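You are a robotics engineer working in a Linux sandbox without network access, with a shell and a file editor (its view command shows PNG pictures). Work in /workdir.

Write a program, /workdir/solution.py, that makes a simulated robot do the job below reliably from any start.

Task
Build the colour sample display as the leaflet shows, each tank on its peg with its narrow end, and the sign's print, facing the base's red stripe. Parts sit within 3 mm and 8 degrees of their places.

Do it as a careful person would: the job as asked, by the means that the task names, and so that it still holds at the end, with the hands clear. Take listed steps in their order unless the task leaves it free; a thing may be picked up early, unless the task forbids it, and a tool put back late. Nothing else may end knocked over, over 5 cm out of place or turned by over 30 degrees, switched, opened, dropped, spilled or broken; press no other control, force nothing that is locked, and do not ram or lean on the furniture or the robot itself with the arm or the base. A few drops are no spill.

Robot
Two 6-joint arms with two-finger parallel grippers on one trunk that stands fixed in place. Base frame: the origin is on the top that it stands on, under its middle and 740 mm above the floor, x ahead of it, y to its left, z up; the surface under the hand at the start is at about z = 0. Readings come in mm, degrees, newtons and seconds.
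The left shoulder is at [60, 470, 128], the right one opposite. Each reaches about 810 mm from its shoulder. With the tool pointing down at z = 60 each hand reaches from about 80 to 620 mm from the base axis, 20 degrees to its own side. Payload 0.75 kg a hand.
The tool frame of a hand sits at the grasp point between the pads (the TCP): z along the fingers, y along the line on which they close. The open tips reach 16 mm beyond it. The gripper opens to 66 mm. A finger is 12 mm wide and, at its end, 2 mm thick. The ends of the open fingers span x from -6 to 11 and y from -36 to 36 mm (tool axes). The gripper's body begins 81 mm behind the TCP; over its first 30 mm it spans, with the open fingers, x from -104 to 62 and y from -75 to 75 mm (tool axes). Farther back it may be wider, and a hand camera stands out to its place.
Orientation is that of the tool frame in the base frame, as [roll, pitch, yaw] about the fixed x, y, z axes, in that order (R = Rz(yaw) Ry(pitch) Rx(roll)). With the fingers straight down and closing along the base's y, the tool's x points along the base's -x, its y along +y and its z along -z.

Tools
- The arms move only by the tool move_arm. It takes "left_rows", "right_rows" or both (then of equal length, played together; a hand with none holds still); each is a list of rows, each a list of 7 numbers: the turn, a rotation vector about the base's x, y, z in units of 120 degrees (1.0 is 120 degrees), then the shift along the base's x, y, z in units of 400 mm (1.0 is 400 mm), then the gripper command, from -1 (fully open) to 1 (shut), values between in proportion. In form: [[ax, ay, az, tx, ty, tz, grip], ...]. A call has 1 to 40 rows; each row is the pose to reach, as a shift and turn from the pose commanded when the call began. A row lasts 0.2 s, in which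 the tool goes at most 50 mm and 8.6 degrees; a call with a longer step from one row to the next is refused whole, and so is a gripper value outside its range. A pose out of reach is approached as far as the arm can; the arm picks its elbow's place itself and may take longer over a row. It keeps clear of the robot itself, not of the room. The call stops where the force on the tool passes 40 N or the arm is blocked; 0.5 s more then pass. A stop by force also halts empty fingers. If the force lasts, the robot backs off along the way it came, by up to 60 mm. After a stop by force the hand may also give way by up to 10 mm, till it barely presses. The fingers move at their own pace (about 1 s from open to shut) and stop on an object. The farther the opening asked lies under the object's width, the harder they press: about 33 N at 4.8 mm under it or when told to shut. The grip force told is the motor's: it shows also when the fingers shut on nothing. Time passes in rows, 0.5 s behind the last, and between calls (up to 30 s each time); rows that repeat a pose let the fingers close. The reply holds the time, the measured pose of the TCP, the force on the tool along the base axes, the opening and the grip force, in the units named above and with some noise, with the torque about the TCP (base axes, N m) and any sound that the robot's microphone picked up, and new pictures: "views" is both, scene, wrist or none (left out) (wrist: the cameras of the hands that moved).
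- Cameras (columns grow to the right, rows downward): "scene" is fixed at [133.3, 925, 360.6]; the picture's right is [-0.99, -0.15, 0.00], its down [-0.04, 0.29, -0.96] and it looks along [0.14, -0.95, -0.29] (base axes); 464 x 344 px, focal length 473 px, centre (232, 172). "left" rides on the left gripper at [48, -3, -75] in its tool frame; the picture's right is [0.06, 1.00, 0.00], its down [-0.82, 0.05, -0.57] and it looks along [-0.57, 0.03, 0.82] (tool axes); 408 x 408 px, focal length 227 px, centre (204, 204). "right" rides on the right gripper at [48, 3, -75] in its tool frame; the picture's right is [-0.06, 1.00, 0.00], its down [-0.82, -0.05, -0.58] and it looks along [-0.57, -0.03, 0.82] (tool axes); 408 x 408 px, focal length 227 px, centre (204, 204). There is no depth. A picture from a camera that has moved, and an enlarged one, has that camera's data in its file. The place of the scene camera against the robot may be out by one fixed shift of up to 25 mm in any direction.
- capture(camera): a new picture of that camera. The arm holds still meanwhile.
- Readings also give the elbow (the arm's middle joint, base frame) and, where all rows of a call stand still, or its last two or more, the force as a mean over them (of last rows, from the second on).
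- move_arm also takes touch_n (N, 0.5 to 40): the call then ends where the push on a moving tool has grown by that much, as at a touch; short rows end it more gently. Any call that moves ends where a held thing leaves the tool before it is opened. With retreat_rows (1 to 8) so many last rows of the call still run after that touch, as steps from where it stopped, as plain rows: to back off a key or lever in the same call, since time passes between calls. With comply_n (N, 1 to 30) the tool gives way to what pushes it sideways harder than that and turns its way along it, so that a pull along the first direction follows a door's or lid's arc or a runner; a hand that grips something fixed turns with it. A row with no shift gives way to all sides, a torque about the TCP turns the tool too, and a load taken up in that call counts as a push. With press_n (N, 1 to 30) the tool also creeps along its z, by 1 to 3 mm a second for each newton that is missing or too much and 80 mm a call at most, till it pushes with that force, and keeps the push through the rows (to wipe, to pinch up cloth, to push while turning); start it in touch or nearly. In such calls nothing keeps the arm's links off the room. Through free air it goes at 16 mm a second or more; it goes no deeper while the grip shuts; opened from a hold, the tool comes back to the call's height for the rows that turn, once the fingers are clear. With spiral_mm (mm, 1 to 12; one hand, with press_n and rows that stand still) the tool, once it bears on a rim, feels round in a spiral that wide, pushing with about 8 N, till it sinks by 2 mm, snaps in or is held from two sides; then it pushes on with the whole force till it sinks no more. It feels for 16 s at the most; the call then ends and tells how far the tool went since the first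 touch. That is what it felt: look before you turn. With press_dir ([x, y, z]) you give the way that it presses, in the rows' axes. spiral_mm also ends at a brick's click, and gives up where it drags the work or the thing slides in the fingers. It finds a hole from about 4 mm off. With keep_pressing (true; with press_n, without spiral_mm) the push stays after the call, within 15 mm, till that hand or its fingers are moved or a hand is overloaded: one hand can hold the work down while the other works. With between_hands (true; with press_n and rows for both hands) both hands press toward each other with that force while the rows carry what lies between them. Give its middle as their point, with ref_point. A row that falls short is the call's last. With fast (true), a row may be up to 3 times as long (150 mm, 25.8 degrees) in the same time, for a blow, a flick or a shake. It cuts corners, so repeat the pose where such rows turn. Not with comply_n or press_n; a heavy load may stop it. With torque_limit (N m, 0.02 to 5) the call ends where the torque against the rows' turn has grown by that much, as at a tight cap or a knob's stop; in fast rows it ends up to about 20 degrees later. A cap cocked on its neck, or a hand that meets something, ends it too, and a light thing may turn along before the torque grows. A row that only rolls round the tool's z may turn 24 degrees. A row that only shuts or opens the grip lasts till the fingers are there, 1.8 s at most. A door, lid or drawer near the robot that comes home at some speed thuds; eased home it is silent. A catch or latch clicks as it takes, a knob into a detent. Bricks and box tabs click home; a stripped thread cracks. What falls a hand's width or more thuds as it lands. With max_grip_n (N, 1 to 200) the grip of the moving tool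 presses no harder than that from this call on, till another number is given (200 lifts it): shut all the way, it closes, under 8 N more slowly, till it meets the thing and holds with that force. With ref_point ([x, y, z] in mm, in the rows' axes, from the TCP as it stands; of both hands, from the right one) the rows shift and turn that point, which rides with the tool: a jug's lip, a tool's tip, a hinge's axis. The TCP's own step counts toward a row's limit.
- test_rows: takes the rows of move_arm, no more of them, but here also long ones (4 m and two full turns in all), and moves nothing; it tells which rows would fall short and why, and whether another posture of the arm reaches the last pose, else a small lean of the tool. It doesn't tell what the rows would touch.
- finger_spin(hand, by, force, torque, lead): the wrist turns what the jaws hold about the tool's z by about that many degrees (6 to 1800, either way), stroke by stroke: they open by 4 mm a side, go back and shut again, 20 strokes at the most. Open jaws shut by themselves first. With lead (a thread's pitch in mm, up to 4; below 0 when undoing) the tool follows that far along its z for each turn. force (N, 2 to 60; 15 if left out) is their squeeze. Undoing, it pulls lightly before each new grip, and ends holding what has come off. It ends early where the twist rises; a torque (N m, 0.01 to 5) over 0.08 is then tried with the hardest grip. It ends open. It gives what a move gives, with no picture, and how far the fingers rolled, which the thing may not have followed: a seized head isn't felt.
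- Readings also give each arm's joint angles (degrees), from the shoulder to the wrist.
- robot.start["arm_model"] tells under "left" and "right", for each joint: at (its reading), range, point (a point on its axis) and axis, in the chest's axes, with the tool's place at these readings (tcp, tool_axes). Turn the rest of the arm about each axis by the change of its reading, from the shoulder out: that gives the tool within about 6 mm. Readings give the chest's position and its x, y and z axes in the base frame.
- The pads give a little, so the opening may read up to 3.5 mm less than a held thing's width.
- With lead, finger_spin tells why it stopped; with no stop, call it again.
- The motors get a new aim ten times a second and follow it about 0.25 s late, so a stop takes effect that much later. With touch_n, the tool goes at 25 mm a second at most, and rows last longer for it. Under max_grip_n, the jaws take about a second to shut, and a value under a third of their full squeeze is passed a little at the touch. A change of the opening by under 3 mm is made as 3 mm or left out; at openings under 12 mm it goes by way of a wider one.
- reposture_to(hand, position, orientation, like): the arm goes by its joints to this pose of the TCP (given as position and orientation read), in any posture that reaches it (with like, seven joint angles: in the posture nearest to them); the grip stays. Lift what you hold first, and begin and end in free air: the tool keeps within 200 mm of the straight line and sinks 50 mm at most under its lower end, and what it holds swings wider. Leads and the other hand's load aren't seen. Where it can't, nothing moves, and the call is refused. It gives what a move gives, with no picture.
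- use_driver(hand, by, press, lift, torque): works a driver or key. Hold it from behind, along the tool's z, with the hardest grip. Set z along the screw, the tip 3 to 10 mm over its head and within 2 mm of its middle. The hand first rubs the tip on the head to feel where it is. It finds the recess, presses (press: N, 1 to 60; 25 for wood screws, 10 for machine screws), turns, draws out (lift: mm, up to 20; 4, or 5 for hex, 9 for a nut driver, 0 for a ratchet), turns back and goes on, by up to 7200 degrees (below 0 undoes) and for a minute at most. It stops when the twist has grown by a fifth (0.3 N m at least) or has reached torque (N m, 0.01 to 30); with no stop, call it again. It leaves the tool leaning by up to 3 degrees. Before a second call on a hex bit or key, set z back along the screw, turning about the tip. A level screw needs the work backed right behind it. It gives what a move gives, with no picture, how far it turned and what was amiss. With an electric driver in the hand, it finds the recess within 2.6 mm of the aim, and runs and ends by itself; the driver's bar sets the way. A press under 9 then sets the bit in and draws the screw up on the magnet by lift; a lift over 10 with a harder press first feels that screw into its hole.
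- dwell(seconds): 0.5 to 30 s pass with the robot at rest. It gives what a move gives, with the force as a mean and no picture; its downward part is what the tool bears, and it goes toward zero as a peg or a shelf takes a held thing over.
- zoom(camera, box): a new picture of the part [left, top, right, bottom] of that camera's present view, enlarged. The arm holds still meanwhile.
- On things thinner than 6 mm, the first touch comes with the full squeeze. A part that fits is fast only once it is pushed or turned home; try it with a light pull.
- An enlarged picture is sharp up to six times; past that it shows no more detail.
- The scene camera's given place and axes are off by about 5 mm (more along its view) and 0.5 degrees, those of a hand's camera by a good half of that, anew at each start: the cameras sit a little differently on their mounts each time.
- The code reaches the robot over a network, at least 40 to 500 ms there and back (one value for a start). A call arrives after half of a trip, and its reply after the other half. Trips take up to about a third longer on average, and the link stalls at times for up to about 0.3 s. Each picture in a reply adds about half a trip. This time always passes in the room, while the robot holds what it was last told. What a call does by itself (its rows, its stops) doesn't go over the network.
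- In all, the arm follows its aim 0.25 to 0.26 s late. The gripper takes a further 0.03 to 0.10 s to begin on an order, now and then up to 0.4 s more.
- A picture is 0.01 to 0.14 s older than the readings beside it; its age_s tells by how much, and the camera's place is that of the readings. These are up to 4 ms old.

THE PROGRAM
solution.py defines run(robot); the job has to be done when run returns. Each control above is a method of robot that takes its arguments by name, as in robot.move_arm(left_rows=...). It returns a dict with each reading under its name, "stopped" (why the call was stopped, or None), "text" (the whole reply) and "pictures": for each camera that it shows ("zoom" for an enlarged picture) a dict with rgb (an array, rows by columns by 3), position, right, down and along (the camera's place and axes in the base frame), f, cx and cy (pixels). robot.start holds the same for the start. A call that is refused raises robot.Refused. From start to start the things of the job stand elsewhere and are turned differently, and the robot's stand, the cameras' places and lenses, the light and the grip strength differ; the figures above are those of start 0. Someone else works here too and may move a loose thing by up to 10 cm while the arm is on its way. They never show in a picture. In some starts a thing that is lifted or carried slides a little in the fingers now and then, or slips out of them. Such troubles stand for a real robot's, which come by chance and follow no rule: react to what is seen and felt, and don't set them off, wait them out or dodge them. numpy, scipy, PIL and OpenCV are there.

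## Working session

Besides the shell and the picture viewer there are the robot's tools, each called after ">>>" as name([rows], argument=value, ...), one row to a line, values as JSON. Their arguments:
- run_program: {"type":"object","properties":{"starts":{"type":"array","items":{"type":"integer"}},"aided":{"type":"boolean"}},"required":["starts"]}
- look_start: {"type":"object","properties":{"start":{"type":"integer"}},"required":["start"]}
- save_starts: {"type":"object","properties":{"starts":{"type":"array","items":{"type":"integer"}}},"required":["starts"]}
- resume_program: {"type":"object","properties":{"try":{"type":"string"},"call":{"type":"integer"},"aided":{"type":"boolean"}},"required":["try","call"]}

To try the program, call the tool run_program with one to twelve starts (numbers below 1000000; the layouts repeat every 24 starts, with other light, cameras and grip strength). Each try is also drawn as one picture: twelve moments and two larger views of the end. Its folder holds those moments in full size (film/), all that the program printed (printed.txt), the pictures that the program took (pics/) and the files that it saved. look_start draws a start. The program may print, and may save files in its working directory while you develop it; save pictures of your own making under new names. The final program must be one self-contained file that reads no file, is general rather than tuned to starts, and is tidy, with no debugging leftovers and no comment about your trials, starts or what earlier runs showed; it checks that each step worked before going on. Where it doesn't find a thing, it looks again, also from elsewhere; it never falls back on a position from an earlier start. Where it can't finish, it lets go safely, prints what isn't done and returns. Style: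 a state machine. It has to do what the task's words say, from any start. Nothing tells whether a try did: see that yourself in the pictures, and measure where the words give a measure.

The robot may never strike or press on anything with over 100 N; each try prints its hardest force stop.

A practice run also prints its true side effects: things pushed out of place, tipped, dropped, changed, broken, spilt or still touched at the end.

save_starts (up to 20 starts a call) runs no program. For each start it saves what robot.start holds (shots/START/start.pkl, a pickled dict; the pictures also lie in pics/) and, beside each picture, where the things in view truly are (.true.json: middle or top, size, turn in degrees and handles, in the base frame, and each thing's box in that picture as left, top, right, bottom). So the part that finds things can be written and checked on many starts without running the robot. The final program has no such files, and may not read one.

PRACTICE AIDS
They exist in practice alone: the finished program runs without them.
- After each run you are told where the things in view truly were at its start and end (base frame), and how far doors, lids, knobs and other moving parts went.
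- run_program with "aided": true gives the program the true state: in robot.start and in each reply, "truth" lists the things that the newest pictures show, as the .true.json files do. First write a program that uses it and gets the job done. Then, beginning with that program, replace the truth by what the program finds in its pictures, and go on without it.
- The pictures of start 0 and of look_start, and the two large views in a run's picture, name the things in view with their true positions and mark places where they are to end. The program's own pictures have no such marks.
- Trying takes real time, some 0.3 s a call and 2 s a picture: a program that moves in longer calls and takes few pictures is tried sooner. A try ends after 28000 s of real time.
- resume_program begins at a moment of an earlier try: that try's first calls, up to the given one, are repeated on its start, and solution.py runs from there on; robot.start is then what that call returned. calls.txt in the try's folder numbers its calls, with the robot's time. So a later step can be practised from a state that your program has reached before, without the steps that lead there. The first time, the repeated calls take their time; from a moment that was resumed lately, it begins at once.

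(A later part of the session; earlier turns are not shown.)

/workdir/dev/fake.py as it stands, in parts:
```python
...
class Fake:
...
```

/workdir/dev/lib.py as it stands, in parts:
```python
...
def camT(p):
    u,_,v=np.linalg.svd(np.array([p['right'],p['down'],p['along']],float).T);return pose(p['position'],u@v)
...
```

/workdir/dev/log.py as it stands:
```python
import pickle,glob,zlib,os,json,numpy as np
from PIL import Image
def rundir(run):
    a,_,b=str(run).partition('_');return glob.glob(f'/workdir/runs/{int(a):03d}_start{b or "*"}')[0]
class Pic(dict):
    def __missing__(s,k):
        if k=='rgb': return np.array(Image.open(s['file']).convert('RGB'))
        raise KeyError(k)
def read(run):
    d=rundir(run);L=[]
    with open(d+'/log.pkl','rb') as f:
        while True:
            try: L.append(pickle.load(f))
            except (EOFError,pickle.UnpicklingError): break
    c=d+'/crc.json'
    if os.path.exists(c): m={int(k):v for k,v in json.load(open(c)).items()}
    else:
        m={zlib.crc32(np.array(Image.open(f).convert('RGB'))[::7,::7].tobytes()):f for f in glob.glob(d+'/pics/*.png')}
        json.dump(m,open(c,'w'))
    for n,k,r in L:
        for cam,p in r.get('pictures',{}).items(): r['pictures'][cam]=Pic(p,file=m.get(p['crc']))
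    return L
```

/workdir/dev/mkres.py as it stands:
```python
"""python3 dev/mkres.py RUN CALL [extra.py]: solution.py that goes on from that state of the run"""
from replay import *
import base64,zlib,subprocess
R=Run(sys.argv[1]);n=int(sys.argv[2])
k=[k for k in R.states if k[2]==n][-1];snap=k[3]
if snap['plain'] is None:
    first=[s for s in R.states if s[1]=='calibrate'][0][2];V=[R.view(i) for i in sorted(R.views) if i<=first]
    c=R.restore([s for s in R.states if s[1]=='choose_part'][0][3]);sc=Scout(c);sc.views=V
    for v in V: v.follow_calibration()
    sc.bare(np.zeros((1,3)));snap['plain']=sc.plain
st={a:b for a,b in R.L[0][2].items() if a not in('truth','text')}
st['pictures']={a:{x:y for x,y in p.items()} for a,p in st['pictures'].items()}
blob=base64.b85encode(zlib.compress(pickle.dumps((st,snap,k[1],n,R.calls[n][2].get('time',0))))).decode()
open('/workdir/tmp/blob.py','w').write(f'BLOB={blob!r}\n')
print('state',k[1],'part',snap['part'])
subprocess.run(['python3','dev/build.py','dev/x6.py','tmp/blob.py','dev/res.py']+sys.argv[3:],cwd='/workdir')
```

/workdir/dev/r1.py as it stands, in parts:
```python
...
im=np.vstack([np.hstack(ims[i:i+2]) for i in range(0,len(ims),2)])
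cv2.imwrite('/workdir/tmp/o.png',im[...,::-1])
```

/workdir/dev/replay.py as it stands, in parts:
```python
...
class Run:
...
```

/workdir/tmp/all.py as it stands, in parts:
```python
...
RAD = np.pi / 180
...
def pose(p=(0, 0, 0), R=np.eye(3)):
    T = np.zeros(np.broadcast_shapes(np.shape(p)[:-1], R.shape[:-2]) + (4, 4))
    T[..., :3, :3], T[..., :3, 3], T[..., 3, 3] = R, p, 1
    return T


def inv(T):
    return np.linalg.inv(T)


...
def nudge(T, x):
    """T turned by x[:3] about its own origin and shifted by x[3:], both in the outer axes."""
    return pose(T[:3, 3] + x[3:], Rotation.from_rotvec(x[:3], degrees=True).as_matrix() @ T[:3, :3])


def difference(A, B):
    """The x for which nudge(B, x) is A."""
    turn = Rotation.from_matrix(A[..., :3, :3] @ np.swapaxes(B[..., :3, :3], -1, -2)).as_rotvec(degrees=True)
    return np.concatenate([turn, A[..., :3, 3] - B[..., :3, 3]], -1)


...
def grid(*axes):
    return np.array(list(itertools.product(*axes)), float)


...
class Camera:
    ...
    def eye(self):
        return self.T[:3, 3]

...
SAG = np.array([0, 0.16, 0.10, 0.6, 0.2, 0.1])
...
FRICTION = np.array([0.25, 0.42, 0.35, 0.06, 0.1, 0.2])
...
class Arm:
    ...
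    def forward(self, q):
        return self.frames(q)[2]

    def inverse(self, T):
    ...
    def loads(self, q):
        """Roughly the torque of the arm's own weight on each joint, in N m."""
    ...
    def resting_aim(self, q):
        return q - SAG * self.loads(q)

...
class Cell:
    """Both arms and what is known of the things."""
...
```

```bash
cd /workdir; sed -i "s|'\\\\n\\\\n'+open(sys.argv\[1\]).read()|''.join('\\\\n\\\\n'+open(a).read() for a in sys.argv[1:])|" dev/build.py; cat dev/build.py; python3 dev/mkres.py 14_6 862 dev/y1.py; tail -3 solution.py | cut -c1-100
```

```text
import sys,glob
src=''.join(open(f).read() for f in sorted(glob.glob('/workdir/src/*.py')))
if len(sys.argv)>1:
    src+='\n\n'+open('/workdir/dev/rec.py').read()+''.join('\n\n'+open(a).read() for a in sys.argv[1:])
open('/workdir/solution.py','w').write(src)
state seat part 15
        arm.aim=arm.resting_aim(arm.q)
        arm.go(shifted(arm.tool,(fitting.depth+12)*Z),0.3);arm.go(tool_at(HOVER),0.5);remeasure(1)
TRIALS=[((0,2.5,0),dict(press_n=8,spiral_mm=4)),((0,-2.5,0),dict(press_n=8,spiral_mm=4)),((0,0,0),di
```

>>> resume_program(try="014_start6", call=862, aided=true)

```text
start 6: the program ran to its end; ended at 1280 s after 85 calls; force stops 2, the hardest at 41 N; side effects: sd header is still touched; picture: runs/015_start6/film.png
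truly, at the start (base frame, mm): black display base middle [271.0, 43.0, 10.0], turned 168.0 degrees; stepped side panel middle [341.0, 355.0, 64.0], turned -74.0 degrees; stepped side panel middle [329.0, 398.0, 64.0], turned -74.0 degrees; pegged shelf middle [377.0, 225.0, 23.0], turned -7.0 degrees; pegged shelf middle [277.0, -129.0, 17.0], turned -179.0 degrees; red sample tank middle [359.0, -441.0, 13.0], turned 4.0 degrees; orange sample tank middle [316.0, -305.0, 13.0], turned -180.0 degrees; yellow sample tank middle [664.0, -272.0, 13.0], turned -105.0 degrees; green sample tank middle [216.0, -264.0, 13.0], turned -149.0 degrees; blue sample tank middle [20.0, -305.0, 13.0], turned 22.0 degrees; purple sample tank middle [483.0, -250.0, 13.0], turned -76.0 degrees; black sample tank middle [363.0, -226.0, 13.0], turned -92.0 degrees; white sample tank middle [427.0, -348.0, 13.0], turned 73.0 degrees; teal header sign middle [345.0, 309.0, 40.0], turned 16.0 degrees; shelf rest middle [356.0, -153.0, 8.0], turned 9.0 degrees; shelf rest middle [364.0, 221.0, 8.0], turned 16.0 degrees
truly, at the end (base frame, mm): black display base middle [270.0, 42.0, 10.0], turned 169.0 degrees; stepped side panel middle [381.0, 11.0, 66.0], turned 169.0 degrees; stepped side panel middle [157.0, 56.0, 66.0], turned 169.0 degrees; pegged shelf middle [265.0, 15.0, 95.0], turned 169.0 degrees; pegged shelf middle [278.0, 77.0, 57.0], turned 169.0 degrees; red sample tank middle [357.0, 61.0, 69.0], turned 169.0 degrees; orange sample tank middle [304.0, 72.0, 69.0], turned 169.0 degrees; yellow sample tank middle [251.0, 82.0, 69.0], turned 169.0 degrees; blue sample tank middle [345.0, 0.0, 107.0], turned 169.0 degrees; purple sample tank middle [292.0, 10.0, 107.0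], turned 169.0 degrees; black sample tank middle [239.0, 20.0, 107.0], turned 169.0 degrees; white sample tank middle [186.0, 31.0, 107.0], turned 168.0 degrees; teal header sign middle [261.0, -26.0, 193.0], turned 169.0 degrees; shelf rest middle [356.0, -154.0, 8.0], turned 9.0 degrees; shelf rest middle [364.0, 221.0, 8.0], turned 16.0 degrees; sample display leaflet middle [619.0, 40.0, 133.0], turned -90.0 degrees
```

```bash
cd /workdir; cut -c1-330 runs/015_start6/trace.txt; grep -c . runs/015_start6/calls.txt;  python3 - <<'E'
import sys;sys.path.insert(0,'dev')
import log
for n,k,r in log.read('15_6'):
    if n=='move_arm' and 'press_n' in k: print(r['text'][-900:]);break
E
```

```text
[0 1165s]  plan ('1.0', 'left', 'D', 3, array([ 0. , -0. , 51.3]), 'lean 15', 'goal [258.2 -26.5  96. ]') 0.3s
[3 1179s]   observer True 2.4s
[5 1179s]   measure anchor 0.92/113 1.6 anchor 0.92/179 2.6 q 0.78/387 d [ 1.6  0.4 -0.2  0.1  3.   0.2] rel [-1.9 -0.7 -0.6  1.2 -1.7 61.2] 0.7s
[5 1179s]      truth teal header sign [256.0, -26.0, 193.0] 168.0 1
[5 1179s] -- trial (0, 2.5, 0) {'press_n': 8, 'spiral_mm': 4}
[8 1181s]   measure anchor 0.90/46 0.7 anchor 0.92/188 2.6 q 0.92/478 d [-0.6  0.3 -0.3 -0.6  0.7  0.8] rel [ 0.6 -0.3 -0.3  1.2  0.9 42.6] 0.6s
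[8 1181s]      truth teal header sign [255.0, -27.0, 174.0] 168.0 1
[14 1188s]   settle 6 steps, off 1.2
[16 1188s]   measure anchor 0.91/80 1.4 anchor 0.93/175 2.6 q 0.79/438 d [ 1.   0.2  0.6 -1.3  1.3  0.1] rel [-1.  -0.4  0.7  1.8  1.2 28.9] 0.6s
[16 1188s]      truth teal header sign [255.0, -27.0, 160.0] 169.0 0
[17 1208s] time: 1208.0 | left_position: [250.3, -23.3, 154.6] | left_orientation: [178.1, -18.3, -7.1] | left_wrist_force: [0.9, 1.3, 10.9] | left_mean force: [0.55, -0.92, 9.33] | left_torque: [0.34, 0.02, 0.09] | left_opening: 1.9 | left_grip_force: 33.2 | left_joint angles: [75.0, 28.8, 0.0, 64.7, -16.6, 78.1, -110.3] | left
[17 1208s]   moved [  1.6   1.9   0.5  -1.    0.6 -29. ]
[19 1208s]   measure anchor 0.77/32 1.4 anchor 0.75/86 1.3 q 0.88/459 d [ 0.6  1.3 -0.9 -1.6  0.7  0.8] rel [0.3 0.1 0.3 0.6 3.1 1. ] 1.3s
[19 1208s]      truth teal header sign [255.0, -27.0, 132.0] 169.0 1
[20 1211s]   then [-0.1 -0.2 -0.   0.8 -1.5 -0.2] [1.5, 0.5, 12.5]
[24 1213s]   measure anchor 0.86/55 1.0 anchor 0.92/179 3.0 q 0.92/464 d [-0.9  0.3  0.2 -1.   3.  -0. ] rel [ 0.1 -0.8  0.4  5.6 -0.8 50.4] 1.0s
[24 1213s]      truth teal header sign [252.0, -24.0, 182.0] 169.0 1
[24 1213s] -- trial (0, -2.5, 0) {'press_n': 8, 'spiral_mm': 4}
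[27 1216s]   measure anchor 0.93/89 0.9 anchor 0.91/181 3.1 q 0.86/421 d [-1.4  0.8  0.3 -1.2 -0.7  0.4] rel [ 1.1 -0.8 -0.   3.4  1.8 39.3] 0.5s
[27 1216s]      truth teal header sign [254.0, -26.0, 170.0] 168.0 0
[31 1220s]   settle 4 steps, off 0.9
[33 1220s]   measure anchor 0.93/85 1.2 anchor 0.77/140 1.0 q 0.92/457 d [ 0.1  0.1  0.2 -0.6  1.2 -0.1] rel [-0.1 -0.1  0.1  0.3 -3.3 29.1] 1.3s
[33 1220s]      truth teal header sign [257.0, -22.0, 160.0] 168.0 1
[34 1228s]   stopped stopped in row 3 (left hand): it sank and bears again, or is held from two sides; the commanded pose is now the measured one
[34 1228s] time: 1228.0 | left_position: [245.1, -19.3, 170.0] | left_orientation: [178.9, -17.5, -8.9] | left_wrist_force: [1.2, -4.4, 2.8] | left_mean force: [1.26, -3.37, 8.07] | left_torque: [0.08, 0.13, 0.03] | left_opening: 1.9 | left_grip_force: 32.3 | left_joint angles: [75.1, 27.7, 0.0, 63.3, -15.8, 80.9, -112.6] | left
[34 1228s]   moved [  2.3  -1.   -0.7   5.6   3.2 -12.8]
[36 1228s]   measure anchor 0.89/61 1.2 anchor 0.81/137 5.9 q 0.84/476 d [ 1.5  5.8 -0.2 -0.8  2.8  0.9] rel [ 1.9 -7.1 -0.6  8.4 -0.2 17.1] 1.6s
[36 1228s]      truth teal header sign [249.0, -22.0, 147.0] 168.0 7
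[37 1231s]   then [-0.  -0.1  0.1  0.8 -1.6  0.3] [0.8, -3.6, 2.4]
[41 1234s]   measure anchor 0.93/128 0.7 anchor 0.78/140 0.7 q 0.86/386 d [-0.4 -0.2 -0.5 -0.5  1.4 -1.3] rel [ 0.1 -0.2 -0.4  1.3 -0.7 56.1] 0.6s
[41 1234s]      truth teal header sign [252.0, -24.0, 187.0] 168.0 1
[41 1234s] -- trial (0, 0, 0) {'press_n': 8, 'spiral_mm': 4}
[44 1236s]   measure anchor 0.94/99 1.2 anchor 0.93/182 3.1 q 0.78/367 d [ 0.2  0.3  0.  -0.9  0.9  0.4] rel [-0.2 -0.1  0.3 -0.3 -1.3 42.1] 0.6s
[44 1236s]      truth teal header sign [253.0, -23.0, 173.0] 169.0 1
[54 1246s]   settle 10 steps, off 0.9
[56 1246s]   measure anchor 0.91/91 1.7 anchor 0.77/136 0.5 q 0.80/387 d [-0.  -0.3 -0.3 -0.1  1.9 -1.2] rel [-0.6  0.2 -0.4  1.  -2.5 28.2] 0.6s
[56 1246s]      truth teal header sign [251.0, -22.0, 160.0] 168.0 1
[57 1252s]   stopped stopped in row 3 (left hand): it sank and bears again, or is held from two sides; the commanded pose is now the measured one
[57 1252s] time: 1252.4 | left_position: [249.8, -24.2, 169.1] | left_orientation: [-179.2, -26.2, -8.7] | left_wrist_force: [0.2, 2.2, -0.1] | left_mean force: [0.3, 0.03, 8.38] | left_torque: [0.01, 0.05, 0.0] | left_opening: 1.9 | left_grip_force: 33.5 | left_joint angles: [78.1, 28.3, 0.0, 64.7, -25.3, 79.0, -107.4] | left_e
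[57 1252s]   moved [  0.5   1.6   0.2  -6.7   4.3 -13.4]
[59 1252s]   measure anchor 0.87/81 1.0 anchor 0.75/106 1.2 q 0.89/447 d [  1.8   8.5   0.3 -14.    3.6   0.9] rel [-0.1 -7.   0.1  7.1  1.6 16.1] 1.3s
[59 1252s]      truth teal header sign [255.0, -26.0, 147.0] 169.0 7
[60 1255s]   then [-0.1 -0.1  0.   0.7 -1.5  0.2] [-0.5, 1.5, 0.1]
[64 1258s]   measure anchor 0.87/114 1.0 anchor 0.78/143 0.9 q 0.88/445 d [ 1.7 -0.6  0.1 -0.3  2.9 -0.4] rel [-2.  -0.   0.   1.3 -2.4 57.2] 0.5s
[64 1258s]      truth teal header sign [257.0, -24.0, 189.0] 168.0 1
[64 1258s] -- trial (0, 3.5, 0) {'press_n': 4, 'spiral_mm': 5}
[67 1260s]   measure anchor 0.88/109 1.6 anchor 0.92/182 3.4 q 0.84/440 d [ 2.   0.2 -0.3 -0.7  2.2 -0.6] rel [-2.2 -0.6 -0.   1.8 -2.1 43.1] 0.5s
[67 1260s]      truth teal header sign [256.0, -24.0, 174.0] 169.0 1
[75 1268s]   settle 8 steps, off 1.0
[77 1268s]   measure anchor 0.87/93 0.6 anchor 0.78/136 0.9 q 0.84/454 d [ 0.1 -0.4  0.3 -0.8  0.2 -1.1] rel [-0.1  0.3  0.2  1.3  3.8 30. ] 0.6s
[77 1268s]      truth teal header sign [255.0, -27.0, 162.0] 169.0 3
[78 1273s]   stopped stopped in row 3 (left hand): it sank and bears again, or is held from two sides; the commanded pose is now the measured one
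[78 1273s] time: 1273.4 | left_position: [252.1, -22.9, 163.5] | left_orientation: [175.7, -36.7, -6.3] | left_wrist_force: [-0.3, 1.4, -1.6] | left_mean force: [0.29, -3.11, 4.85] | left_torque: [0.01, 0.02, -0.02] | left_opening: 1.9 | left_grip_force: 32.8 | left_joint angles: [80.8, 24.0, 0.0, 76.5, -36.7, 68.1, -96.4] | lef
[78 1273s]   moved [ -0.4   3.8   0.1  -5.   -0.8 -19.8]
[80 1273s]   measure anchor 0.75/38 2.1 anchor 0.85/121 4.4 q 0.95/522 d [-2.2 -1.2 -0.4 -3.8  3.5 -1.4] rel [ 1.4  5.7 -0.1 -2.9  0.   9.6] 1.9s
[80 1273s]      truth teal header sign [261.0, -27.0, 143.0] 169.0 5
[81 1277s]   then [-0.1 -0.  -0.   0.9 -1.   0.3] [-1.0, 1.8, -1.1]
[85 1280s]   measure anchor 0.90/119 1.3 anchor 0.93/182 2.2 q 0.92/463 d [-0.   0.8 -0.1  2.3  0.1  0.5] rel [ 0.1 -0.8  0.  -2.9 -1.1 60.9] 0.5s
[85 1280s]      truth teal header sign [261.0, -26.0, 193.0] 169.0 1
[85 1280s] END 12 cpu 21
947
 [250.3, -23.3, 154.6]
left_orientation: [178.1, -18.3, -7.1]
left_wrist_force: [0.9, 1.3, 10.9]
left_mean force: [0.55, -0.92, 9.33]
left_torque: [0.34, 0.02, 0.09]
left_opening: 1.9
left_grip_force: 33.2
left_joint angles: [75.0, 28.8, 0.0, 64.7, -16.6, 78.1, -110.3]
left_elbow: [111.0, 280.0, 362.0]
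right_position: [352.8, -162.2, 253.4]
right_orientation: [145.3, 60.6, -99.0]
right_wrist_force: [-1.8, -0.2, 0.6]
right_mean force: [-2.84, -1.44, 0.12]
right_torque: [-0.1, 0.03, 0.06]
right_opening: 65.7
right_grip_force: 0.0
right_joint angles: [21.3, 11.9, 0.0, 92.6, 64.9, 91.4, -88.8]
right_elbow: [172.0, -425.8, 408.9]
left joints allow a turn about the tool's z of: [60.0, -280.0]
the left tool went since the first touch: [-0.1, -0.3, -0.6]
chest position: [-0.0, -0.1, 128.1]
chest axes: [[1.0, 0.0, 0.0001], [0.0, 1.0, 0.0], [-0.0001, 0.0, 1.0]]
stops so far: 2, the hardest at 41 N
```

```bash
cd /workdir; cat > dev/r2.py <<'E'
from replay import *
R=Run(sys.argv[1]);a,b=map(int,sys.argv[2:4]);c=R.cell
def getq(arm,r): arm.read(r);return arm.q
for n in range(a,b+1):
    name,k,r=R.calls[n]
    if name!='move_arm': continue
    arm=c.left if 'left_rows' in k else c.right
    prev=next(R.calls[i][2] for i in range(n-1,0,-1) if R.calls[i][0]=='move_arm')
    q0=getq(arm,prev);q1=getq(arm,r);row=np.array(k[arm.name+'_rows'][-1])
    aim=arm.resting_aim(q0);da=arm.inverse(nudge(arm.forward(aim),row[:6]*([120]*3+[400]*3)))-aim
    print(n,len(k[arm.name+'_rows']),'da',da,'dq',q1-q0,'dT',(arm.forward(q1)-arm.forward(q0))[:3,3].round(1),np.array(r[arm.name+'_wrist_force']))
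print(q1)
E
python3 dev/r2.py 14_0 177 196; python3 dev/r2.py 14_4 400 417
```

```text
177 3 da [-0.15  0.53  0.86  0.45 -0.8   0.25] dq [ 0.01  0.49  1.25  0.45 -0.94  0.16] dT [ -2.2   0.3 -11. ] [-2.8  3.4  0.8]
178 2 da [-0.02  0.22  0.64 -0.28 -0.95  0.06] dq [-0.07 -0.06  0.89  0.11 -1.11 -0.02] dT [ 0.5 -0.3 -4.1] [-1.4 -3.   2.4]
179 2 da [ 0.5   0.18  0.61 -0.23 -0.61  0.08] dq [ 0.01  0.34  0.81 -0.13 -0.79  0.19] dT [ 0.   0.7 -7.4] [-3.8  6.7  0.1]
180 3 da [ 0.07 -1.16 -0.42 -0.15  0.11 -0.  ] dq [ 0.   -0.03 -0.19 -0.33 -0.34  0.22] dT [ 2.  -1.   1.2] [ 5.  -5.4 -1.1]
181 2 da [ 0.07 -0.28 -0.15  0.18  0.39 -0.45] dq [ 0.06  0.05 -0.19 -0.02  0.46 -0.32] dT [-0.9  0.5  0.5] [  7.6 -11.8  -0.5]
182 2 da [-0.   -0.25 -0.11  0.21  0.07 -0.01] dq [ 0.17 -0.06  0.04  0.06  0.16 -0.12] dT [-1.9 -0.4  0.4] [ 3.6 -4.5 -3.2]
183 2 da [-0.66 -0.12 -0.27  0.23  0.   -0.01] dq [-0.02  0.   -0.38  0.32  0.38  0.07] dT [-0.7 -0.6  2. ] [ 0.6 -2.  -4.8]
184 2 da [-0.19 -0.07  0.01 -0.17 -0.3   0.  ] dq [-0.12 -0.21 -0.2  -0.06 -0.58 -0.04] dT [ 2.7 -1.7  2.9] [  5.3 -11.6  -1.2]
185 2 da [-0.07  0.02  0.95 -0.02  0.13  0.  ] dq [-0.2  -0.12  0.24  0.14  0.36  0.  ] dT [ 0.   2.5 -0.1] [ 6.3 -9.7  0.1]
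186 3 da [ 0.62  0.98  0.04 -0.15 -0.15 -0.  ] dq [ 0.    0.1   0.3  -0.17  0.07  0.12] dT [-0.3  1.5 -2.5] [-2.4  5.6 -2.5]
187 2 da [ 0.15  0.08 -0.8  -0.04 -0.29 -0.04] dq [ 0.1  -0.08 -0.27 -0.07 -0.32 -0.  ] dT [ 0.6 -2.2  2.1] [-6.1 11.3 -2.4]
188 2 da [ 0.06  0.14  0.74 -0.01 -0.01  0.  ] dq [ 0.07 -0.04  0.03  0.01 -0.31 -0.04] dT [-0.1 -1.2  0.2] [ 1.6 -2.6  0.9]
189 2 da [ 0.    0.14  0.17 -0.    0.24  0.  ] dq [ 0.01  0.05  0.48 -0.06  0.19  0.02] dT [-1.3  2.2 -3. ] [ 2.2 -3.8  2.6]
190 2 da [ 0.    0.22  0.02  0.   -0.66  0.  ] dq [ 0.06  0.07  0.05 -0.01 -0.66  0.03] dT [ 0.7 -2.  -0.9] [ 1.1 -1.9  2.4]
191 2 da [-0.62  0.14  0.44  0.11  0.09  0.  ] dq [-0.05 -0.02  0.77  0.11 -0.18 -0.07] dT [-1.2  2.1 -3.8] [ 1.9 -4.8  2.5]
192 2 da [-0.02  0.2   1.01 -0.   -1.22 -0.  ] dq [ 0.02  0.14  0.62 -0.06 -0.88 -0.11] dT [ 0.3 -0.4 -4.5] [ 0.2 -1.3  2.2]
193 2 da [-0.07  0.19  0.69  0.13 -0.8   0.  ] dq [-0.09  0.43  0.25  0.21 -0.39 -0.03] dT [ 0.1 -0.  -5.3] [ 0.1 -1.8  2.2]
194 2 da [ 0.    0.05  0.59 -0.09 -0.79 -0.  ] dq [ 0.01  0.09  0.09 -0.06 -0.31  0.11] dT [ 0.4 -0.5 -1.3] [ 4.3 -7.3 10.4]
195 2 da [ 0.   -0.02  0.46 -0.02 -0.51 -0.  ] dq [-0.01 -0.3   0.54  0.01 -0.55 -0.03] dT [ 0.   0.1 -0. ] [ 3.9 -6.6 12.2]
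196 2 da [-0.    0.2   0.08 -0.01 -0.16 -0.  ] dq [-0.03 -0.17  0.3   0.07 -0.32 -0.05] dT [ 0.  0. -0.] [ 3.1 -6.  13.5]
[ 57.28  39.07  58.33   2.48  82.87 -20.65]
400 3 da [-0.86  0.52  0.63 -0.43 -0.86 -0.96] dq [-0.97  0.8   0.36 -0.19 -0.76 -1.06] dT [ 9.5  3.8 -9.4] [-0.6  0.5  1.8]
401 2 da [ 0.46 -0.67  0.88 -0.06 -0.76 -0.  ] dq [ 0.12  0.06  0.18 -0.5  -0.12  0.09] dT [ 0.2  0.5 -1.6] [ 3.  -2.8  1.5]
402 2 da [ 0.15 -0.24  0.84  0.35 -0.8  -0.11] dq [-0.04 -0.04  1.24  0.53 -1.21 -0.3 ] dT [-1.5  0.3 -6. ] [ 3.6 -7.6  0.5]
403 2 da [ 0.19 -0.33 -0.57 -0.13  0.1   0.34] dq [ 0.29 -0.05  0.06 -0.18 -0.3   0.36] dT [-1.6 -1.7  0.3] [  7.  -11.9  -0.6]
404 2 da [-0.6  -0.2  -0.04  0.    0.21 -0.  ] dq [-0.06 -0.1   0.07  0.02  0.25 -0.08] dT [-0.1  1.2  0.3] [ 3.3 -8.3 -3.7]
405 2 da [-0.01 -0.09 -0.14 -0.06 -0.    0.  ] dq [-0.12 -0.05  0.01 -0.04  0.13 -0.  ] dT [0.9 1.  0.3] [ 3.1 -7.2 -4.3]
406 2 da [ 0.51 -0.15 -0.24 -0.   -0.    0.  ] dq [ 0.   -0.2  -0.18  0.02 -0.15  0.04] dT [ 0.6 -1.2  3.2] [ 6.7 -8.7 -2.5]
407 2 da [ 0.1  -0.    0.   -0.    0.09  0.  ] dq [ 0.1  -0.15 -0.03 -0.01 -0.04  0.03] dT [-0.7 -0.7  1.7] [  5.9 -10.9  -1.1]
408 3 da [ 0.    1.09 -0.1  -0.01  0.23  0.01] dq [ 0.   -0.06 -0.06  0.01  0.57 -0.02] dT [-0.9  1.4  0.5] [-4.1  8.1 -2.1]
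409 2 da [ 0.    0.28 -0.09  0.   -0.25  0.  ] dq [ 0.04  0.21 -0.12 -0.06  0.    0.05] dT [ 0.  -0.5 -1.3] [-6.  11.7 -2.5]
410 2 da [-0.    0.13  0.99 -0.   -0.43 -0.  ] dq [ 0.1   0.05  0.79  0.01 -1.06 -0.04] dT [-0.7 -0.7 -4.3] [ 2.8 -1.7  1.2]
411 2 da [-0.59  0.01 -0.7   0.    0.63  0.  ] dq [-0.05 -0.04 -0.08 -0.05  0.65  0.05] dT [-0.4  1.9  0.3] [-3.9  7.5 -2.4]
412 2 da [-0.11  0.28  0.    0.17 -0.92 -0.45] dq [-0.02  0.18 -0.19 -0.05 -1.01 -0.05] dT [ 2.4 -3.4  0.3] [ 0.3 -3.3  3.4]
413 2 da [-0.08  0.04  0.94  0.17  0.25 -0.17] dq [-0.32  0.15  0.48  0.52  0.23 -0.59] dT [-0.1  3.1 -4.5] [-1.3  1.5  0.7]
414 2 da [ 0.64  0.12  0.47 -0.25 -0.92  0.43] dq [ 0.08  0.28  0.24 -0.18 -0.48  0.21] dT [ 0.1 -0.5 -3.8] [ 3.3 -2.7  2. ]
415 2 da [ 0.07 -0.01  0.66 -0.13 -0.82 -0.01] dq [ 0.07  0.05  0.11 -0.04 -0.51 -0.01] dT [ 0.2 -1.3 -0.7] [ 1.8 -1.5  5.3]
416 2 da [ 0.03  0.14  0.22 -0.05 -0.3  -0.  ] dq [ 0.05  0.    0.05  0.13 -0.55  0.02] dT [ 0.1 -1.8  0.2] [ 5.6 -7.5  8. ]
417 2 da [ 0.04  0.13  0.19 -0.17  0.53  0.03] dq [ 0.05 -0.14  0.24 -0.25  0.13  0.13] dT [-0.4  1.4 -0.2] [ 1.5 -0.8  8.4]
[ 60.94  32.8   67.45   3.58  64.57 -25.23]
```

```bash
cd /workdir; cat > dev/r3.py <<'E'
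from replay import *
def series(run):
    R=Run(run);c=R.cell;out=[]
    st=R.L[0][2]
    def P(r,a): return pose(r[a.name+'_position'],Rotation.from_euler('xyz',r[a.name+'_orientation'],degrees=True).as_matrix())
    cmd={a:P(st,a) for a in c.arms};last={a:a.inverse(P(st,a)) for a in c.arms};seg={a:0 for a in c.arms};t0=0
    for n,call in enumerate(R.calls):
        if not call or call[0]!='move_arm': continue
        _,k,r=call
        a=c.left if 'left_rows' in k else c.right
        rows=np.array(k[a.name+'_rows']);before=a.inverse(cmd[a])
        cmd[a]=nudge(cmd[a],rows[-1,:6]*([120]*3+[400]*3))
        if r['stopped']:
            for b in c.arms: cmd[b]=P(r,b);seg[b]+=1
        J=np.array(r[a.name+'_joint angles'])[[0,1,3,4,5,6]];q=a.inverse(P(r,a));aim=a.inverse(cmd[a])
        T=a.forward(q);Jac=np.array([difference(a.forward(q+0.01*e),T)/0.01 for e in np.eye(6)])
        tau=Jac[:,:3]@np.array(r[a.name+'_torque'])+Jac[:,3:]@np.array(r[a.name+'_wrist_force'])/1000/RAD
        out.append(dict(n=n,arm=a.name,seg=seg[a],rows=len(rows),aim=aim,da=aim-before,q=q,dq=q-last[a],J=J,tau=tau,load=a.loads(q),t=r['time'],dt=r['time']-t0,grip=rows[-1,6]));last[a]=q;t0=r['time']
    return out
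if __name__=='__main__':
    S=series(sys.argv[1])
    for s in S:
        if int(sys.argv[2])<=s['n']<=int(sys.argv[3]): print(s['n'],s['arm'][0],'dq',s['dq'],'e',s['aim']-s['q'],'tau',s['tau'],'J-q',(s['J']-s['q']).round(1))
E
python3 dev/r3.py 14_0 176 193
```

```text
177 l dq [ 0.01  0.49  1.25  0.45 -0.94  0.16] e [ 0.36 -0.29  1.44 -1.31 -2.19  0.93] tau [ 0.38 -0.26  0.78  0.04  0.96 -0.07] J-q [ 0.1  0.   0.1 -0.   0.  -0. ]
178 l dq [-0.07 -0.06  0.89  0.11 -1.11 -0.02] e [ 0.41  0.05  1.06 -1.69 -1.97  1.06] tau [ 1.48 -1.2  -0.98  0.62 -0.22 -0.01] J-q [ 0.   0.1 -0.1 -0.   0.1 -0. ]
179 l dq [ 0.01  0.34  0.81 -0.13 -0.79  0.19] e [ 0.89 -0.05  0.76 -1.79 -1.75  0.98] tau [-0.11  0.09  1.62 -0.01  1.45 -0.06] J-q [ 0.   0.  -0.1  0.   0.1 -0. ]
180 l dq [ 0.   -0.03 -0.19 -0.33 -0.34  0.22] e [ 0.97 -1.31  0.77 -1.63 -1.41  0.77] tau [-0.74  0.28 -1.39 -0.21 -1.54 -0.  ] J-q [ 0.   0.2 -0.2  0.1  0.2 -0. ]
181 l dq [ 0.06  0.05 -0.19 -0.02  0.46 -0.32] e [ 0.98 -1.66  0.85 -1.44 -1.52  0.63] tau [-0.19 -0.01 -2.86 -0.06 -2.67  0.08] J-q [-0.   0.1 -0.1  0.1 -0.  -0.1]
182 l dq [ 0.17 -0.06  0.04  0.06  0.16 -0.12] e [ 0.8  -1.86  0.72 -1.29 -1.62  0.75] tau [-0.4   1.45 -0.42 -0.18 -1.24  0.03] J-q [-0.   0.1 -0.1  0.   0.1  0. ]
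183 l dq [-0.02  0.   -0.38  0.32  0.38  0.07] e [ 0.17 -2.    0.85 -1.38 -2.02  0.67] tau [ 0.33  2.4   0.88  0.01 -0.51 -0.04] J-q [ 0.   0.1 -0.  -0.   0.  -0. ]
184 l dq [-0.12 -0.21 -0.2  -0.06 -0.58 -0.04] e [ 0.11 -1.86  1.05 -1.49 -1.74  0.72] tau [ 0.87  0.48 -2.28  0.32 -2.38 -0.01] J-q [-0.1  0.1 -0.   0.1 -0.1  0. ]
185 l dq [-0.2  -0.12  0.24  0.14  0.36  0.  ] e [ 0.23 -1.69  1.71 -1.65 -1.94  0.72] tau [-0.07 -0.28 -2.53 -0.07 -2.26 -0.05] J-q [ 0.   0.1 -0.2 -0.1  0.2 -0. ]
186 l dq [ 0.    0.1   0.3  -0.17  0.07  0.12] e [ 0.84 -0.78  1.39 -1.62 -2.13  0.6 ] tau [-0.42  1.38  1.97 -0.28  1.09 -0.07] J-q [ 0. -0.  0. -0.  0. -0.]
187 l dq [ 0.1  -0.08 -0.27 -0.07 -0.32 -0.  ] e [ 0.89 -0.67  0.94 -1.61 -2.13  0.58] tau [-0.44  1.59  3.54 -0.17  2.55  0.02] J-q [ 0.   0.1 -0.1  0.1  0.1 -0. ]
188 l dq [ 0.07 -0.04  0.03  0.01 -0.31 -0.04] e [ 0.88 -0.44  1.56 -1.61 -1.79  0.62] tau [-0.01 -0.63 -1.02  0.03 -0.69  0.02] J-q [-0.1  0.1 -0.2  0.   0.2  0. ]
189 l dq [ 0.01  0.05  0.48 -0.06  0.19  0.02] e [ 0.87 -0.32  1.21 -1.55 -1.73  0.59] tau [ 0.05 -1.36 -1.61  0.14 -0.73  0.02] J-q [ 0.   0.1 -0.1 -0.1  0.1 -0. ]
190 l dq [ 0.06  0.07  0.05 -0.01 -0.66  0.03] e [ 0.81 -0.15  1.14 -1.54 -1.71  0.57] tau [-0.01 -1.24 -1.11 -0.02 -0.34  0.04] J-q [-0.   0.1 -0.   0.   0.1 -0. ]
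191 l dq [-0.05 -0.02  0.77  0.11 -0.18 -0.07] e [ 0.24  0.06  0.75 -1.53 -1.43  0.63] tau [ 0.39 -1.37 -1.78  0.13 -0.89  0.1 ] J-q [ 0.   0.1 -0.1  0.   0.1 -0.1]
192 l dq [ 0.02  0.14  0.62 -0.06 -0.88 -0.11] e [ 0.2   0.21  0.99 -1.48 -1.7   0.78] tau [ 0.23 -1.11 -0.83  0.04 -0.14  0.04] J-q [ 0.   0.1 -0.   0.1  0.  -0.1]
193 l dq [-0.09  0.43  0.25  0.21 -0.39 -0.03] e [ 0.22  0.04  1.3  -1.56 -2.05  0.83] tau [ 0.48 -1.1  -0.89  0.1  -0.18 -0.01] J-q [ 0.   0.  -0.1 -0.   0.  -0. ]
```

```bash
cd /workdir; cat > dev/r4.py <<'E'
from replay import *
for s in range(8):
    R=Run(f'14_{s}');c=R.cell;last=None;D={'left':[],'right':[]}
    for n,call in enumerate(R.calls):
        if not call: continue
        name,k,r=call
        if name=='move_arm': last=r;continue
        if last is None: continue
        a=c.left if k['camera']=='left' else c.right;p=list(r['pictures'].values())[0]
        Tr=pose(last[a.name+'_position'],Rotation.from_euler('xyz',last[a.name+'_orientation'],degrees=True).as_matrix())
        Tc=camT(p)@inv(a.nominal_mount)
        D[a.name].append(np.r_[difference(inv(Tr)@Tc,np.eye(4)),difference(Tc,Tr)[3:],name=='zoom'])
    for a in D:
        d=np.array(D[a]);print(s,a,len(d),'tool-frame mean',np.median(d[:,:6],0),'sd',d[:,:6].std(0),'world mean',d[:,6:9].mean(0))
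E
python3 dev/r4.py
```

```text
0 left 35 tool-frame mean [-0.16  0.03  0.03 -0.12  0.61  0.18] sd [0.09 0.09 0.06 0.61 0.42 0.27] world mean [ 0.34 -0.2  -0.38]
0 right 27 tool-frame mean [-0.11  0.16  0.02 -0.68 -0.32  0.47] sd [0.08 0.07 0.08 0.37 0.29 0.43] world mean [-0.4   0.69  0.14]
1 left 155 tool-frame mean [-0.04 -0.02 -0.01 -0.22  0.69  0.06] sd [0.06 0.06 0.05 0.59 0.44 0.26] world mean [-0.52 -0.07 -0.32]
1 right 154 tool-frame mean [-0.07 -0.01 -0.02  0.05  0.14 -0.  ] sd [0.06 0.07 0.05 0.41 0.52 0.26] world mean [-0.49  0.29  0.06]
2 left 87 tool-frame mean [ 0.1  -0.04  0.05  0.28 -0.27 -0.17] sd [0.09 0.08 0.06 0.71 0.55 0.32] world mean [ 0.53 -0.05 -0.11]
2 right 145 tool-frame mean [ 0.08  0.06 -0.03 -0.72 -0.1  -0.31] sd [0.1  0.07 0.05 0.59 0.45 0.34] world mean [-0.74 -0.12  0.13]
3 left 83 tool-frame mean [ 0.08  0.1   0.04  0.38 -0.92 -0.13] sd [0.08 0.1  0.07 0.74 0.55 0.4 ] world mean [ 0.18  1.03 -0.1 ]
3 right 160 tool-frame mean [ 0.07  0.06 -0.01  0.35  0.43 -0.12] sd [0.07 0.06 0.08 0.42 0.4  0.33] world mean [ 0.26 -0.55 -0.02]
4 left 66 tool-frame mean [ 0.03 -0.02 -0.04 -0.55  0.17 -0.27] sd [0.08 0.07 0.09 0.77 0.56 0.34] world mean [-0.52  0.63 -0.23]
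4 right 111 tool-frame mean [ 0.12 -0.04  0.06  0.49 -0.41  0.16] sd [0.08 0.07 0.06 0.38 0.43 0.31] world mean [ 0.31  0.5  -0.05]
5 left 44 tool-frame mean [ 0.01  0.06  0.01 -0.25  0.76  0.03] sd [0.09 0.09 0.06 0.41 0.56 0.34] world mean [ 0.04 -0.3  -0.12]
5 right 52 tool-frame mean [ 0.09 -0.05 -0.04 -1.02 -0.51  0.44] sd [0.08 0.06 0.1  0.51 0.44 0.36] world mean [-0.33  0.95  0.2 ]
6 left 97 tool-frame mean [ 0.01 -0.07  0.02 -0.89 -1.06 -0.33] sd [0.07 0.05 0.05 0.81 0.49 0.35] world mean [-0.37  1.23 -0.17]
6 right 174 tool-frame mean [-0.02 -0.08  0.06  0.63 -0.25 -0.15] sd [0.06 0.07 0.05 0.35 0.38 0.34] world mean [ 0.36 -0.61 -0.1 ]
7 left 120 tool-frame mean [ 0.07 -0.06  0.02 -0.15  0.36  0.06] sd [0.08 0.06 0.08 0.46 0.42 0.26] world mean [-0.04 -0.39 -0.24]
7 right 133 tool-frame mean [-0.02  0.03 -0.03 -0.26 -0.28  0.05] sd [0.06 0.07 0.07 0.41 0.37 0.34] world mean [-0.29  0.1  -0.09]
```

```bash
cd /workdir; cat > dev/r4.py <<'E'
from replay import *
for s in (0,3,6):
    R=Run(f'14_{s}');c=R.cell;last=None;D={'left':[],'right':[]}
    for n,call in enumerate(R.calls):
        if not call: continue
        name,k,r=call
        if name=='move_arm': last=r;continue
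        if last is None: continue
        a=c.left if k['camera']=='left' else c.right;p=list(r['pictures'].values())[0]
        Tr=pose(last[a.name+'_position'],Rotation.from_euler('xyz',last[a.name+'_orientation'],degrees=True).as_matrix())
        q=np.array(last[a.name+'_joint angles'])[[0,1,3,4,5,6]]
        D[a.name].append((Tr,camT(p),q,n))
        if s==6 and 880<n<900: print(n,a.name,p['position'],np.array(p['along']).tolist(),last[a.name+'_position'],last[a.name+'_orientation'],last[a.name+'_joint angles'],(inv(Tr)@camT(p))[:3,3])
    for a in c.arms:
        Tr,Tc,q,N=map(np.array,zip(*D[a.name]))
        for nm,T in(('read',Tr),('joints',a.forward(q))):
            A=np.concatenate([np.tile(np.eye(3),(len(T),1,1)),T[:,:3,:3]],2).reshape(-1,6);y=(Tc[:,:3,3]-T[:,:3,3]).ravel()
            x=np.linalg.lstsq(A,y,rcond=None)[0];print(s,a.name,nm,x,'res',(y-A@x).reshape(-1,3).std(0))
        print('   joints-read',difference(a.forward(q),Tr).mean(0),difference(a.forward(q),Tr).std(0))
E
python3 dev/r4.py
```

```text
0 left read [ -0.17  -0.68  -1.53  47.63  -2.9  -75.39] res [0.26 0.18 0.24]
0 left joints [ -0.26  -0.58  -1.49  47.6   -2.86 -75.51] res [0.3  0.19 0.26]
   joints-read [ 0.03 -0.   -0.05  0.04 -0.1  -0.18] [0.04 0.05 0.05 0.25 0.25 0.26]
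0 right read [ -0.55   0.48   0.05  47.58   2.8  -75.37] res [0.17 0.16 0.29]
0 right joints [ -0.55   0.59   0.3   47.59   2.8  -75.26] res [0.25 0.23 0.32]
   joints-read [-0.01 -0.03  0.03  0.03 -0.17 -0.21] [0.06 0.05 0.06 0.24 0.19 0.26]
3 left read [  0.3    0.46  -1.17  47.62  -2.86 -75.26] res [0.31 0.27 0.32]
3 left joints [  0.33   0.53  -1.13  47.59  -2.9  -75.3 ] res [0.34 0.28 0.42]
   joints-read [ 0.03 -0.01 -0.03  0.01 -0.06 -0.09] [0.06 0.06 0.06 0.26 0.2  0.32]
3 right read [  0.23  -0.54   0.09  47.6    2.84 -75.28] res [0.22 0.22 0.29]
3 right joints [  0.2   -0.4    0.11  47.59   2.88 -75.3 ] res [0.25 0.28 0.37]
   joints-read [-0.01 -0.03  0.03  0.04 -0.14 -0.06] [0.06 0.05 0.05 0.24 0.23 0.3 ]
882 left [276.7 -20.1 267.4] [-0.327, 0.0096, -0.945] [251.7, -20.0, 183.3] [179.8, -16.1, -8.1] [74.1, 29.9, 0.0, 56.9, -14.7, 86.4, -114.0] [ 47.12  -3.17 -73.95]
883 right [ 337.1 -183.8  279.8] [-0.1702, 0.9721, -0.1614] [319.3, -98.0, 261.7] [144.5, 39.6, -106.9] [35.1, 11.2, 0.0, 83.4, 51.3, 84.1, -56.2] [ 47.73   2.4  -75.64]
886 left [278.5 -22.  282.9] [-0.3285, 0.0336, -0.9439] [253.2, -20.2, 198.9] [-178.7, -15.8, -8.4] [74.1, 31.8, 0.0, 50.7, -15.0, 92.1, -115.4] [ 47.21  -3.59 -73.88]
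887 right [ 337.1 -183.6  279.8] [-0.1705, 0.9721, -0.1611] [319.3, -97.8, 261.7] [144.5, 39.7, -106.9] [35.1, 11.2, 0.0, 83.4, 51.4, 84.1, -56.2] [ 47.62   2.45 -75.71]
894 left [276.4 -22.6 267.4] [-0.3238, 0.0311, -0.9456] [252.0, -20.8, 183.6] [-178.9, -16.2, -8.6] [74.3, 31.1, 0.0, 54.9, -15.2, 88.3, -114.4] [ 46.81  -3.28 -73.62]
895 right [ 337.2 -183.3  279.7] [-0.1711, 0.9721, -0.1606] [319.4, -97.6, 261.7] [144.5, 39.7, -106.9] [35.1, 11.3, 0.0, 83.3, 51.4, 84.1, -56.2] [ 47.61   2.39 -75.58]
898 left [276.4 -22.  285. ] [-0.3267, 0.0307, -0.9446] [251.6, -20.1, 200.9] [-178.9, -16.0, -8.5] [74.3, 31.5, 0.0, 50.9, -15.1, 91.9, -115.3] [ 47.03  -3.21 -73.96]
899 right [ 337.2 -183.2  279.6] [-0.1712, 0.972, -0.1609] [319.4, -97.5, 261.7] [144.5, 39.7, -106.9] [35.2, 11.3, 0.0, 83.3, 51.4, 84.1, -56.2] [ 47.67   2.35 -75.52]
6 left read [  0.06   0.65  -1.36  47.62  -2.84 -75.22] res [0.21 0.19 0.21]
6 left joints [  0.04   0.79  -1.36  47.65  -2.86 -75.21] res [0.31 0.23 0.34]
   joints-read [ 0.01 -0.03 -0.04  0.04 -0.13 -0.02] [0.06 0.05 0.05 0.23 0.23 0.31]
6 right read [  0.52  -0.46   0.13  47.55   2.86 -75.24] res [0.2  0.21 0.22]
6 right joints [  0.5   -0.35   0.12  47.57   2.88 -75.26] res [0.24 0.24 0.33]
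   joints-read [-0.02 -0.01  0.04 -0.02 -0.11 -0.04] [0.05 0.05 0.05 0.28 0.2  0.28]
```

```bash
cd /workdir; cat > dev/r5.py <<'E'
from r3 import *
ALL={}
for s in range(8): ALL[s]=series(f'14_{s}')
pickle.dump(ALL,open('/workdir/tmp/series.pkl','wb'))
E
python3 dev/r5.py; cat > dev/r6.py <<'E'
from replay import *
ALL=pickle.load(open('/workdir/tmp/series.pkl','rb'));c=Cell(Fake(0));OUT={}
for s in range(8):
  for a in c.arms:
    S=[x for x in ALL[s] if x['arm']==a.name];segs=np.array([x['seg'] for x in S]);sg=np.bincount(segs).argmax();S=[x for x in S if x['seg']==sg]
    if len(S)<60: continue
    q,dq,aim,load,rows=(np.array([x[k] for x in S]) for k in('q','dq','aim','load','rows'))
    C=a.forward(aim);mov=abs(dq)>0.3;big=abs(dq)>3
    def res(p,full=False):
        e=a.inverse(pose(C[:,:3,3]+p[3:6],Rotation.from_rotvec(p[:3],degrees=True).as_matrix()@C[:,:3,:3]))-q
        r=e+p[6:12]*load-np.sign(dq)*(p[12:18]+p[18:24]*abs(load)+p[24:30]*big)
        return (e,r) if full else np.r_[r[mov],p[18:30]*0.3,p[6:12]*.1]
    p=least_squares(res,np.r_[np.zeros(6),SAG,FRICTION,np.zeros(12)],loss='cauchy',f_scale=0.25).x
    e,r=res(p,True);OUT[s,a.name]=(p,e,r,S)
    print(s,a.name[0],len(S),'sag',p[7:11],'f',p[12:18],'fl',p[19:23],'big',p[24:30],'mad',np.array([1.5*np.median(abs(r[mov[:,j],j])) for j in range(6)]))
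pickle.dump(OUT,open('/workdir/tmp/fr.pkl','wb'))
E
python3 dev/r6.py
```

```text
0 l 135 sag [ 0.08  0.08  0.6  -2.36] f [ 0.58  0.78  1.27  0.09 -0.05  0.17] fl [-0.02 -0.29  0.64 -0.31] big [-0.09 -0.32  0.68 -0.46  0.57  0.13] mad [0.47 0.58 0.43 0.31 0.43 0.39]
1 l 573 sag [ 0.17 -0.01 -0.26 -2.74] f [0.19 0.21 4.2  0.07 0.21 0.13] fl [ 0.07 -0.93 -0.28 -1.01] big [ 0.09 -0.33  0.11  0.33  0.29 -0.67] mad [0.51 0.42 0.38 0.39 0.36 0.3 ]
1 r 409 sag [0.1  0.26 0.63 1.08] f [ 0.12 -0.37 -0.28  0.07  0.01  0.21] fl [ 0.11  0.16 -0.18 -0.07] big [-0.08  0.14  0.1   0.4   0.12 -0.03] mad [0.25 0.39 0.42 0.31 0.47 0.41]
2 l 380 sag [ 0.2  -0.06  2.07 -4.33] f [ 0.37 -0.47  1.34  0.35  0.19  0.18] fl [ 0.14 -0.26 -1.03 -1.15] big [-0.25  0.08  0.14  0.14  0.14  0.02] mad [0.41 0.21 0.4  0.51 0.32 0.39]
2 r 431 sag [ 0.13 -0.05  0.78 -2.71] f [ 0.25  1.09  3.43 -0.   -0.18  0.29] fl [-0.04 -0.85  0.44  0.78] big [-0.04 -0.12  0.11  0.02  0.17  0.07] mad [0.24 0.47 0.7  0.35 0.88 0.47]
3 l 203 sag [ 0.15  0.05 -0.54 -1.81] f [ 0.25 -0.04 -0.13 -0.13 -0.03  0.25] fl [ 0.1   0.13  0.42 -0.06] big [ 0.06  0.16  0.13  0.21  0.3  -0.  ] mad [0.19 0.26 0.27 0.35 0.29 0.22]
3 r 316 sag [ 0.07  0.28 -0.48 -0.29] f [ 0.05  0.05  0.45 -0.29 -0.19  0.2 ] fl [ 0.09 -0.02  1.68  0.56] big [ 0.38 -0.12  0.12  0.13  0.08  0.17] mad [0.68 0.32 0.34 0.51 0.44 0.65]
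4 l 195 sag [ 0.13  0.31 -0.76 -1.19] f [ 0.28  0.15 -3.68  0.59  2.24  0.22] fl [ 0.08  1.25 -3.11 -7.02] big [ 0.08 -0.28 -0.71  0.16  0.36 -0.03] mad [0.66 0.74 1.04 1.36 0.89 0.84]
4 r 523 sag [ 0.11  0.13 -0.88 -5.07] f [ 0.3  -0.85  2.79  0.07  0.34  0.28] fl [ 0.16 -0.65  0.09 -5.42] big [-0.    0.39  0.01  0.37  1.   -0.09] mad [0.5  1.53 2.58 0.72 3.37 1.1 ]
5 l 195 sag [ 0.11  0.18 -2.05 -3.89] f [ 0.29 -0.52 -9.21  1.    1.25  0.19] fl [ 0.12  2.24 -1.34 -4.89] big [-0.08  0.04  0.76  0.41  0.21 -0.39] mad [0.57 0.71 0.63 1.18 0.45 0.81]
6 l 280 sag [0.07 0.13 0.62 0.69] f [0.31 0.42 0.4  0.08 0.02 0.19] fl [ 0.03 -0.01 -0.11  0.21] big [-0.08 -0.03  0.2   0.29  0.26  0.17] mad [0.13 0.26 0.27 0.26 0.23 0.18]
6 r 301 sag [ 0.11  0.17 -0.28 -0.92] f [ 0.38  0.21  0.3   0.14 -0.04  0.14] fl [ 0.05 -0.    0.36  0.51] big [-0.08  0.05  0.14  0.23  0.1   0.11] mad [0.28 0.37 0.45 0.54 0.47 0.59]
7 l 357 sag [0.17 0.05 0.13 1.39] f [ 0.23  1.27 -1.25  0.05 -0.06  0.23] fl [-0.07  0.39  0.08 -0.07] big [ 0.02 -0.12  0.23  0.19  0.05  0.19] mad [0.26 0.68 0.6  0.33 0.6  0.57]
7 r 287 sag [ 0.15  0.14 -0.29  0.27] f [ 0.26  0.15  0.39 -0.04  0.17  0.18] fl [ 0.07 -0.03  0.41 -0.8 ] big [0.03 0.01 0.15 0.14 0.15 0.03] mad [0.33 0.38 0.61 0.86 0.55 0.58]
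```

```bash
cd /workdir; cat > dev/r7.py <<'E'
from replay import *
ALL=pickle.load(open('/workdir/tmp/series.pkl','rb'));c=Cell(Fake(0))
V={};REV={j:[] for j in range(6)};seqs=[]
for s in range(8):
  for a in c.arms:
    S=[x for x in ALL[s] if x['arm']==a.name];cur=[]
    for x in S:
        if abs(x['da']).max()<3.5 and (not cur or x['seg']==cur[-1]['seg']): cur.append(x)
        else:
            if len(cur)>5: seqs.append((s,a.name,cur))
            cur=[]
print(len(seqs),sum(len(q[2]) for q in seqs))
for j in range(6):
    out=[]
    for k in(1,2,4,8):
        d=[(b['aim']-b['J'])[j]-(a['aim']-a['J'])[j] for _,_,S in seqs for a,b in zip(S,S[k:]) if abs(a['dq'][j])>0.3 and abs(b['dq'][j])>0.3 and a['dq'][j]*b['dq'][j]>0]
        out.append((len(d),round(1.5*np.median(np.abs(d)),2)))
    d=[((b['aim']-b['J'])[j]-(a['aim']-a['J'])[j])*np.sign(b['dq'][j])/2 for _,_,S in seqs for k in (1,2,3,4) for a,b in zip(S,S[k:]) if abs(a['dq'][j])>0.2 and abs(b['dq'][j])>0.2 and a['dq'][j]*b['dq'][j]<0]
    print(j,out,'half band',len(d),np.percentile(d,[10,25,50,75,90]))
import matplotlib;matplotlib.use('Agg');import matplotlib.pyplot as plt
f,ax=plt.subplots(6,5,figsize=(16,13));L=sorted(seqs,key=lambda q:-len(q[2]))[:30:6]
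for i,(s,nm,S) in enumerate(L):
    for j in range(6):
        A=np.array([x['aim'][j] for x in S]);Q=np.array([x['J'][j] for x in S]);ax[j,i].plot(A-(A-Q).mean(),'.-');ax[j,i].plot(Q,'.-');ax[j,i].grid()
    ax[0,i].set_title(f'{s} {nm} {S[0]["n"]}')
plt.tight_layout();plt.savefig('/workdir/tmp/o.png',dpi=85)
E
python3 dev/r7.py
```

```text
194 3586
0 [(4, np.float64(0.17)), (1, np.float64(0.01)), (1, np.float64(0.44)), (1, np.float64(0.38))] half band 88 [0.13 0.19 0.23 0.27 0.32]
1 [(93, np.float64(0.24)), (38, np.float64(0.24)), (13, np.float64(0.34)), (26, np.float64(0.33))] half band 260 [-0.08  0.48  0.69  0.81  0.9 ]
2 [(524, np.float64(0.29)), (398, np.float64(0.35)), (314, np.float64(0.37)), (221, np.float64(0.37))] half band 1243 [-0.    0.13  0.25  0.37  0.49]
3 [(100, np.float64(0.45)), (49, np.float64(0.35)), (77, np.float64(0.38)), (55, np.float64(0.32))] half band 855 [-0.17 -0.07  0.02  0.13  0.25]
4 [(809, np.float64(0.28)), (668, np.float64(0.35)), (521, np.float64(0.37)), (380, np.float64(0.31))] half band 2080 [-0.24 -0.12 -0.01  0.11  0.23]
5 [(207, np.float64(0.33)), (119, np.float64(0.36)), (89, np.float64(0.3)), (97, np.float64(0.34))] half band 849 [-0.02  0.06  0.16  0.27  0.35]Traceback (most recent call last):
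  File "/workdir/dev/r7.py", line 20, in <module>
    import matplotlib;matplotlib.use('Agg');import matplotlib.pyplot as plt
    ^^^^^^^^^^^^^^^^^
ModuleNotFoundError: No module named 'matplotlib'
```

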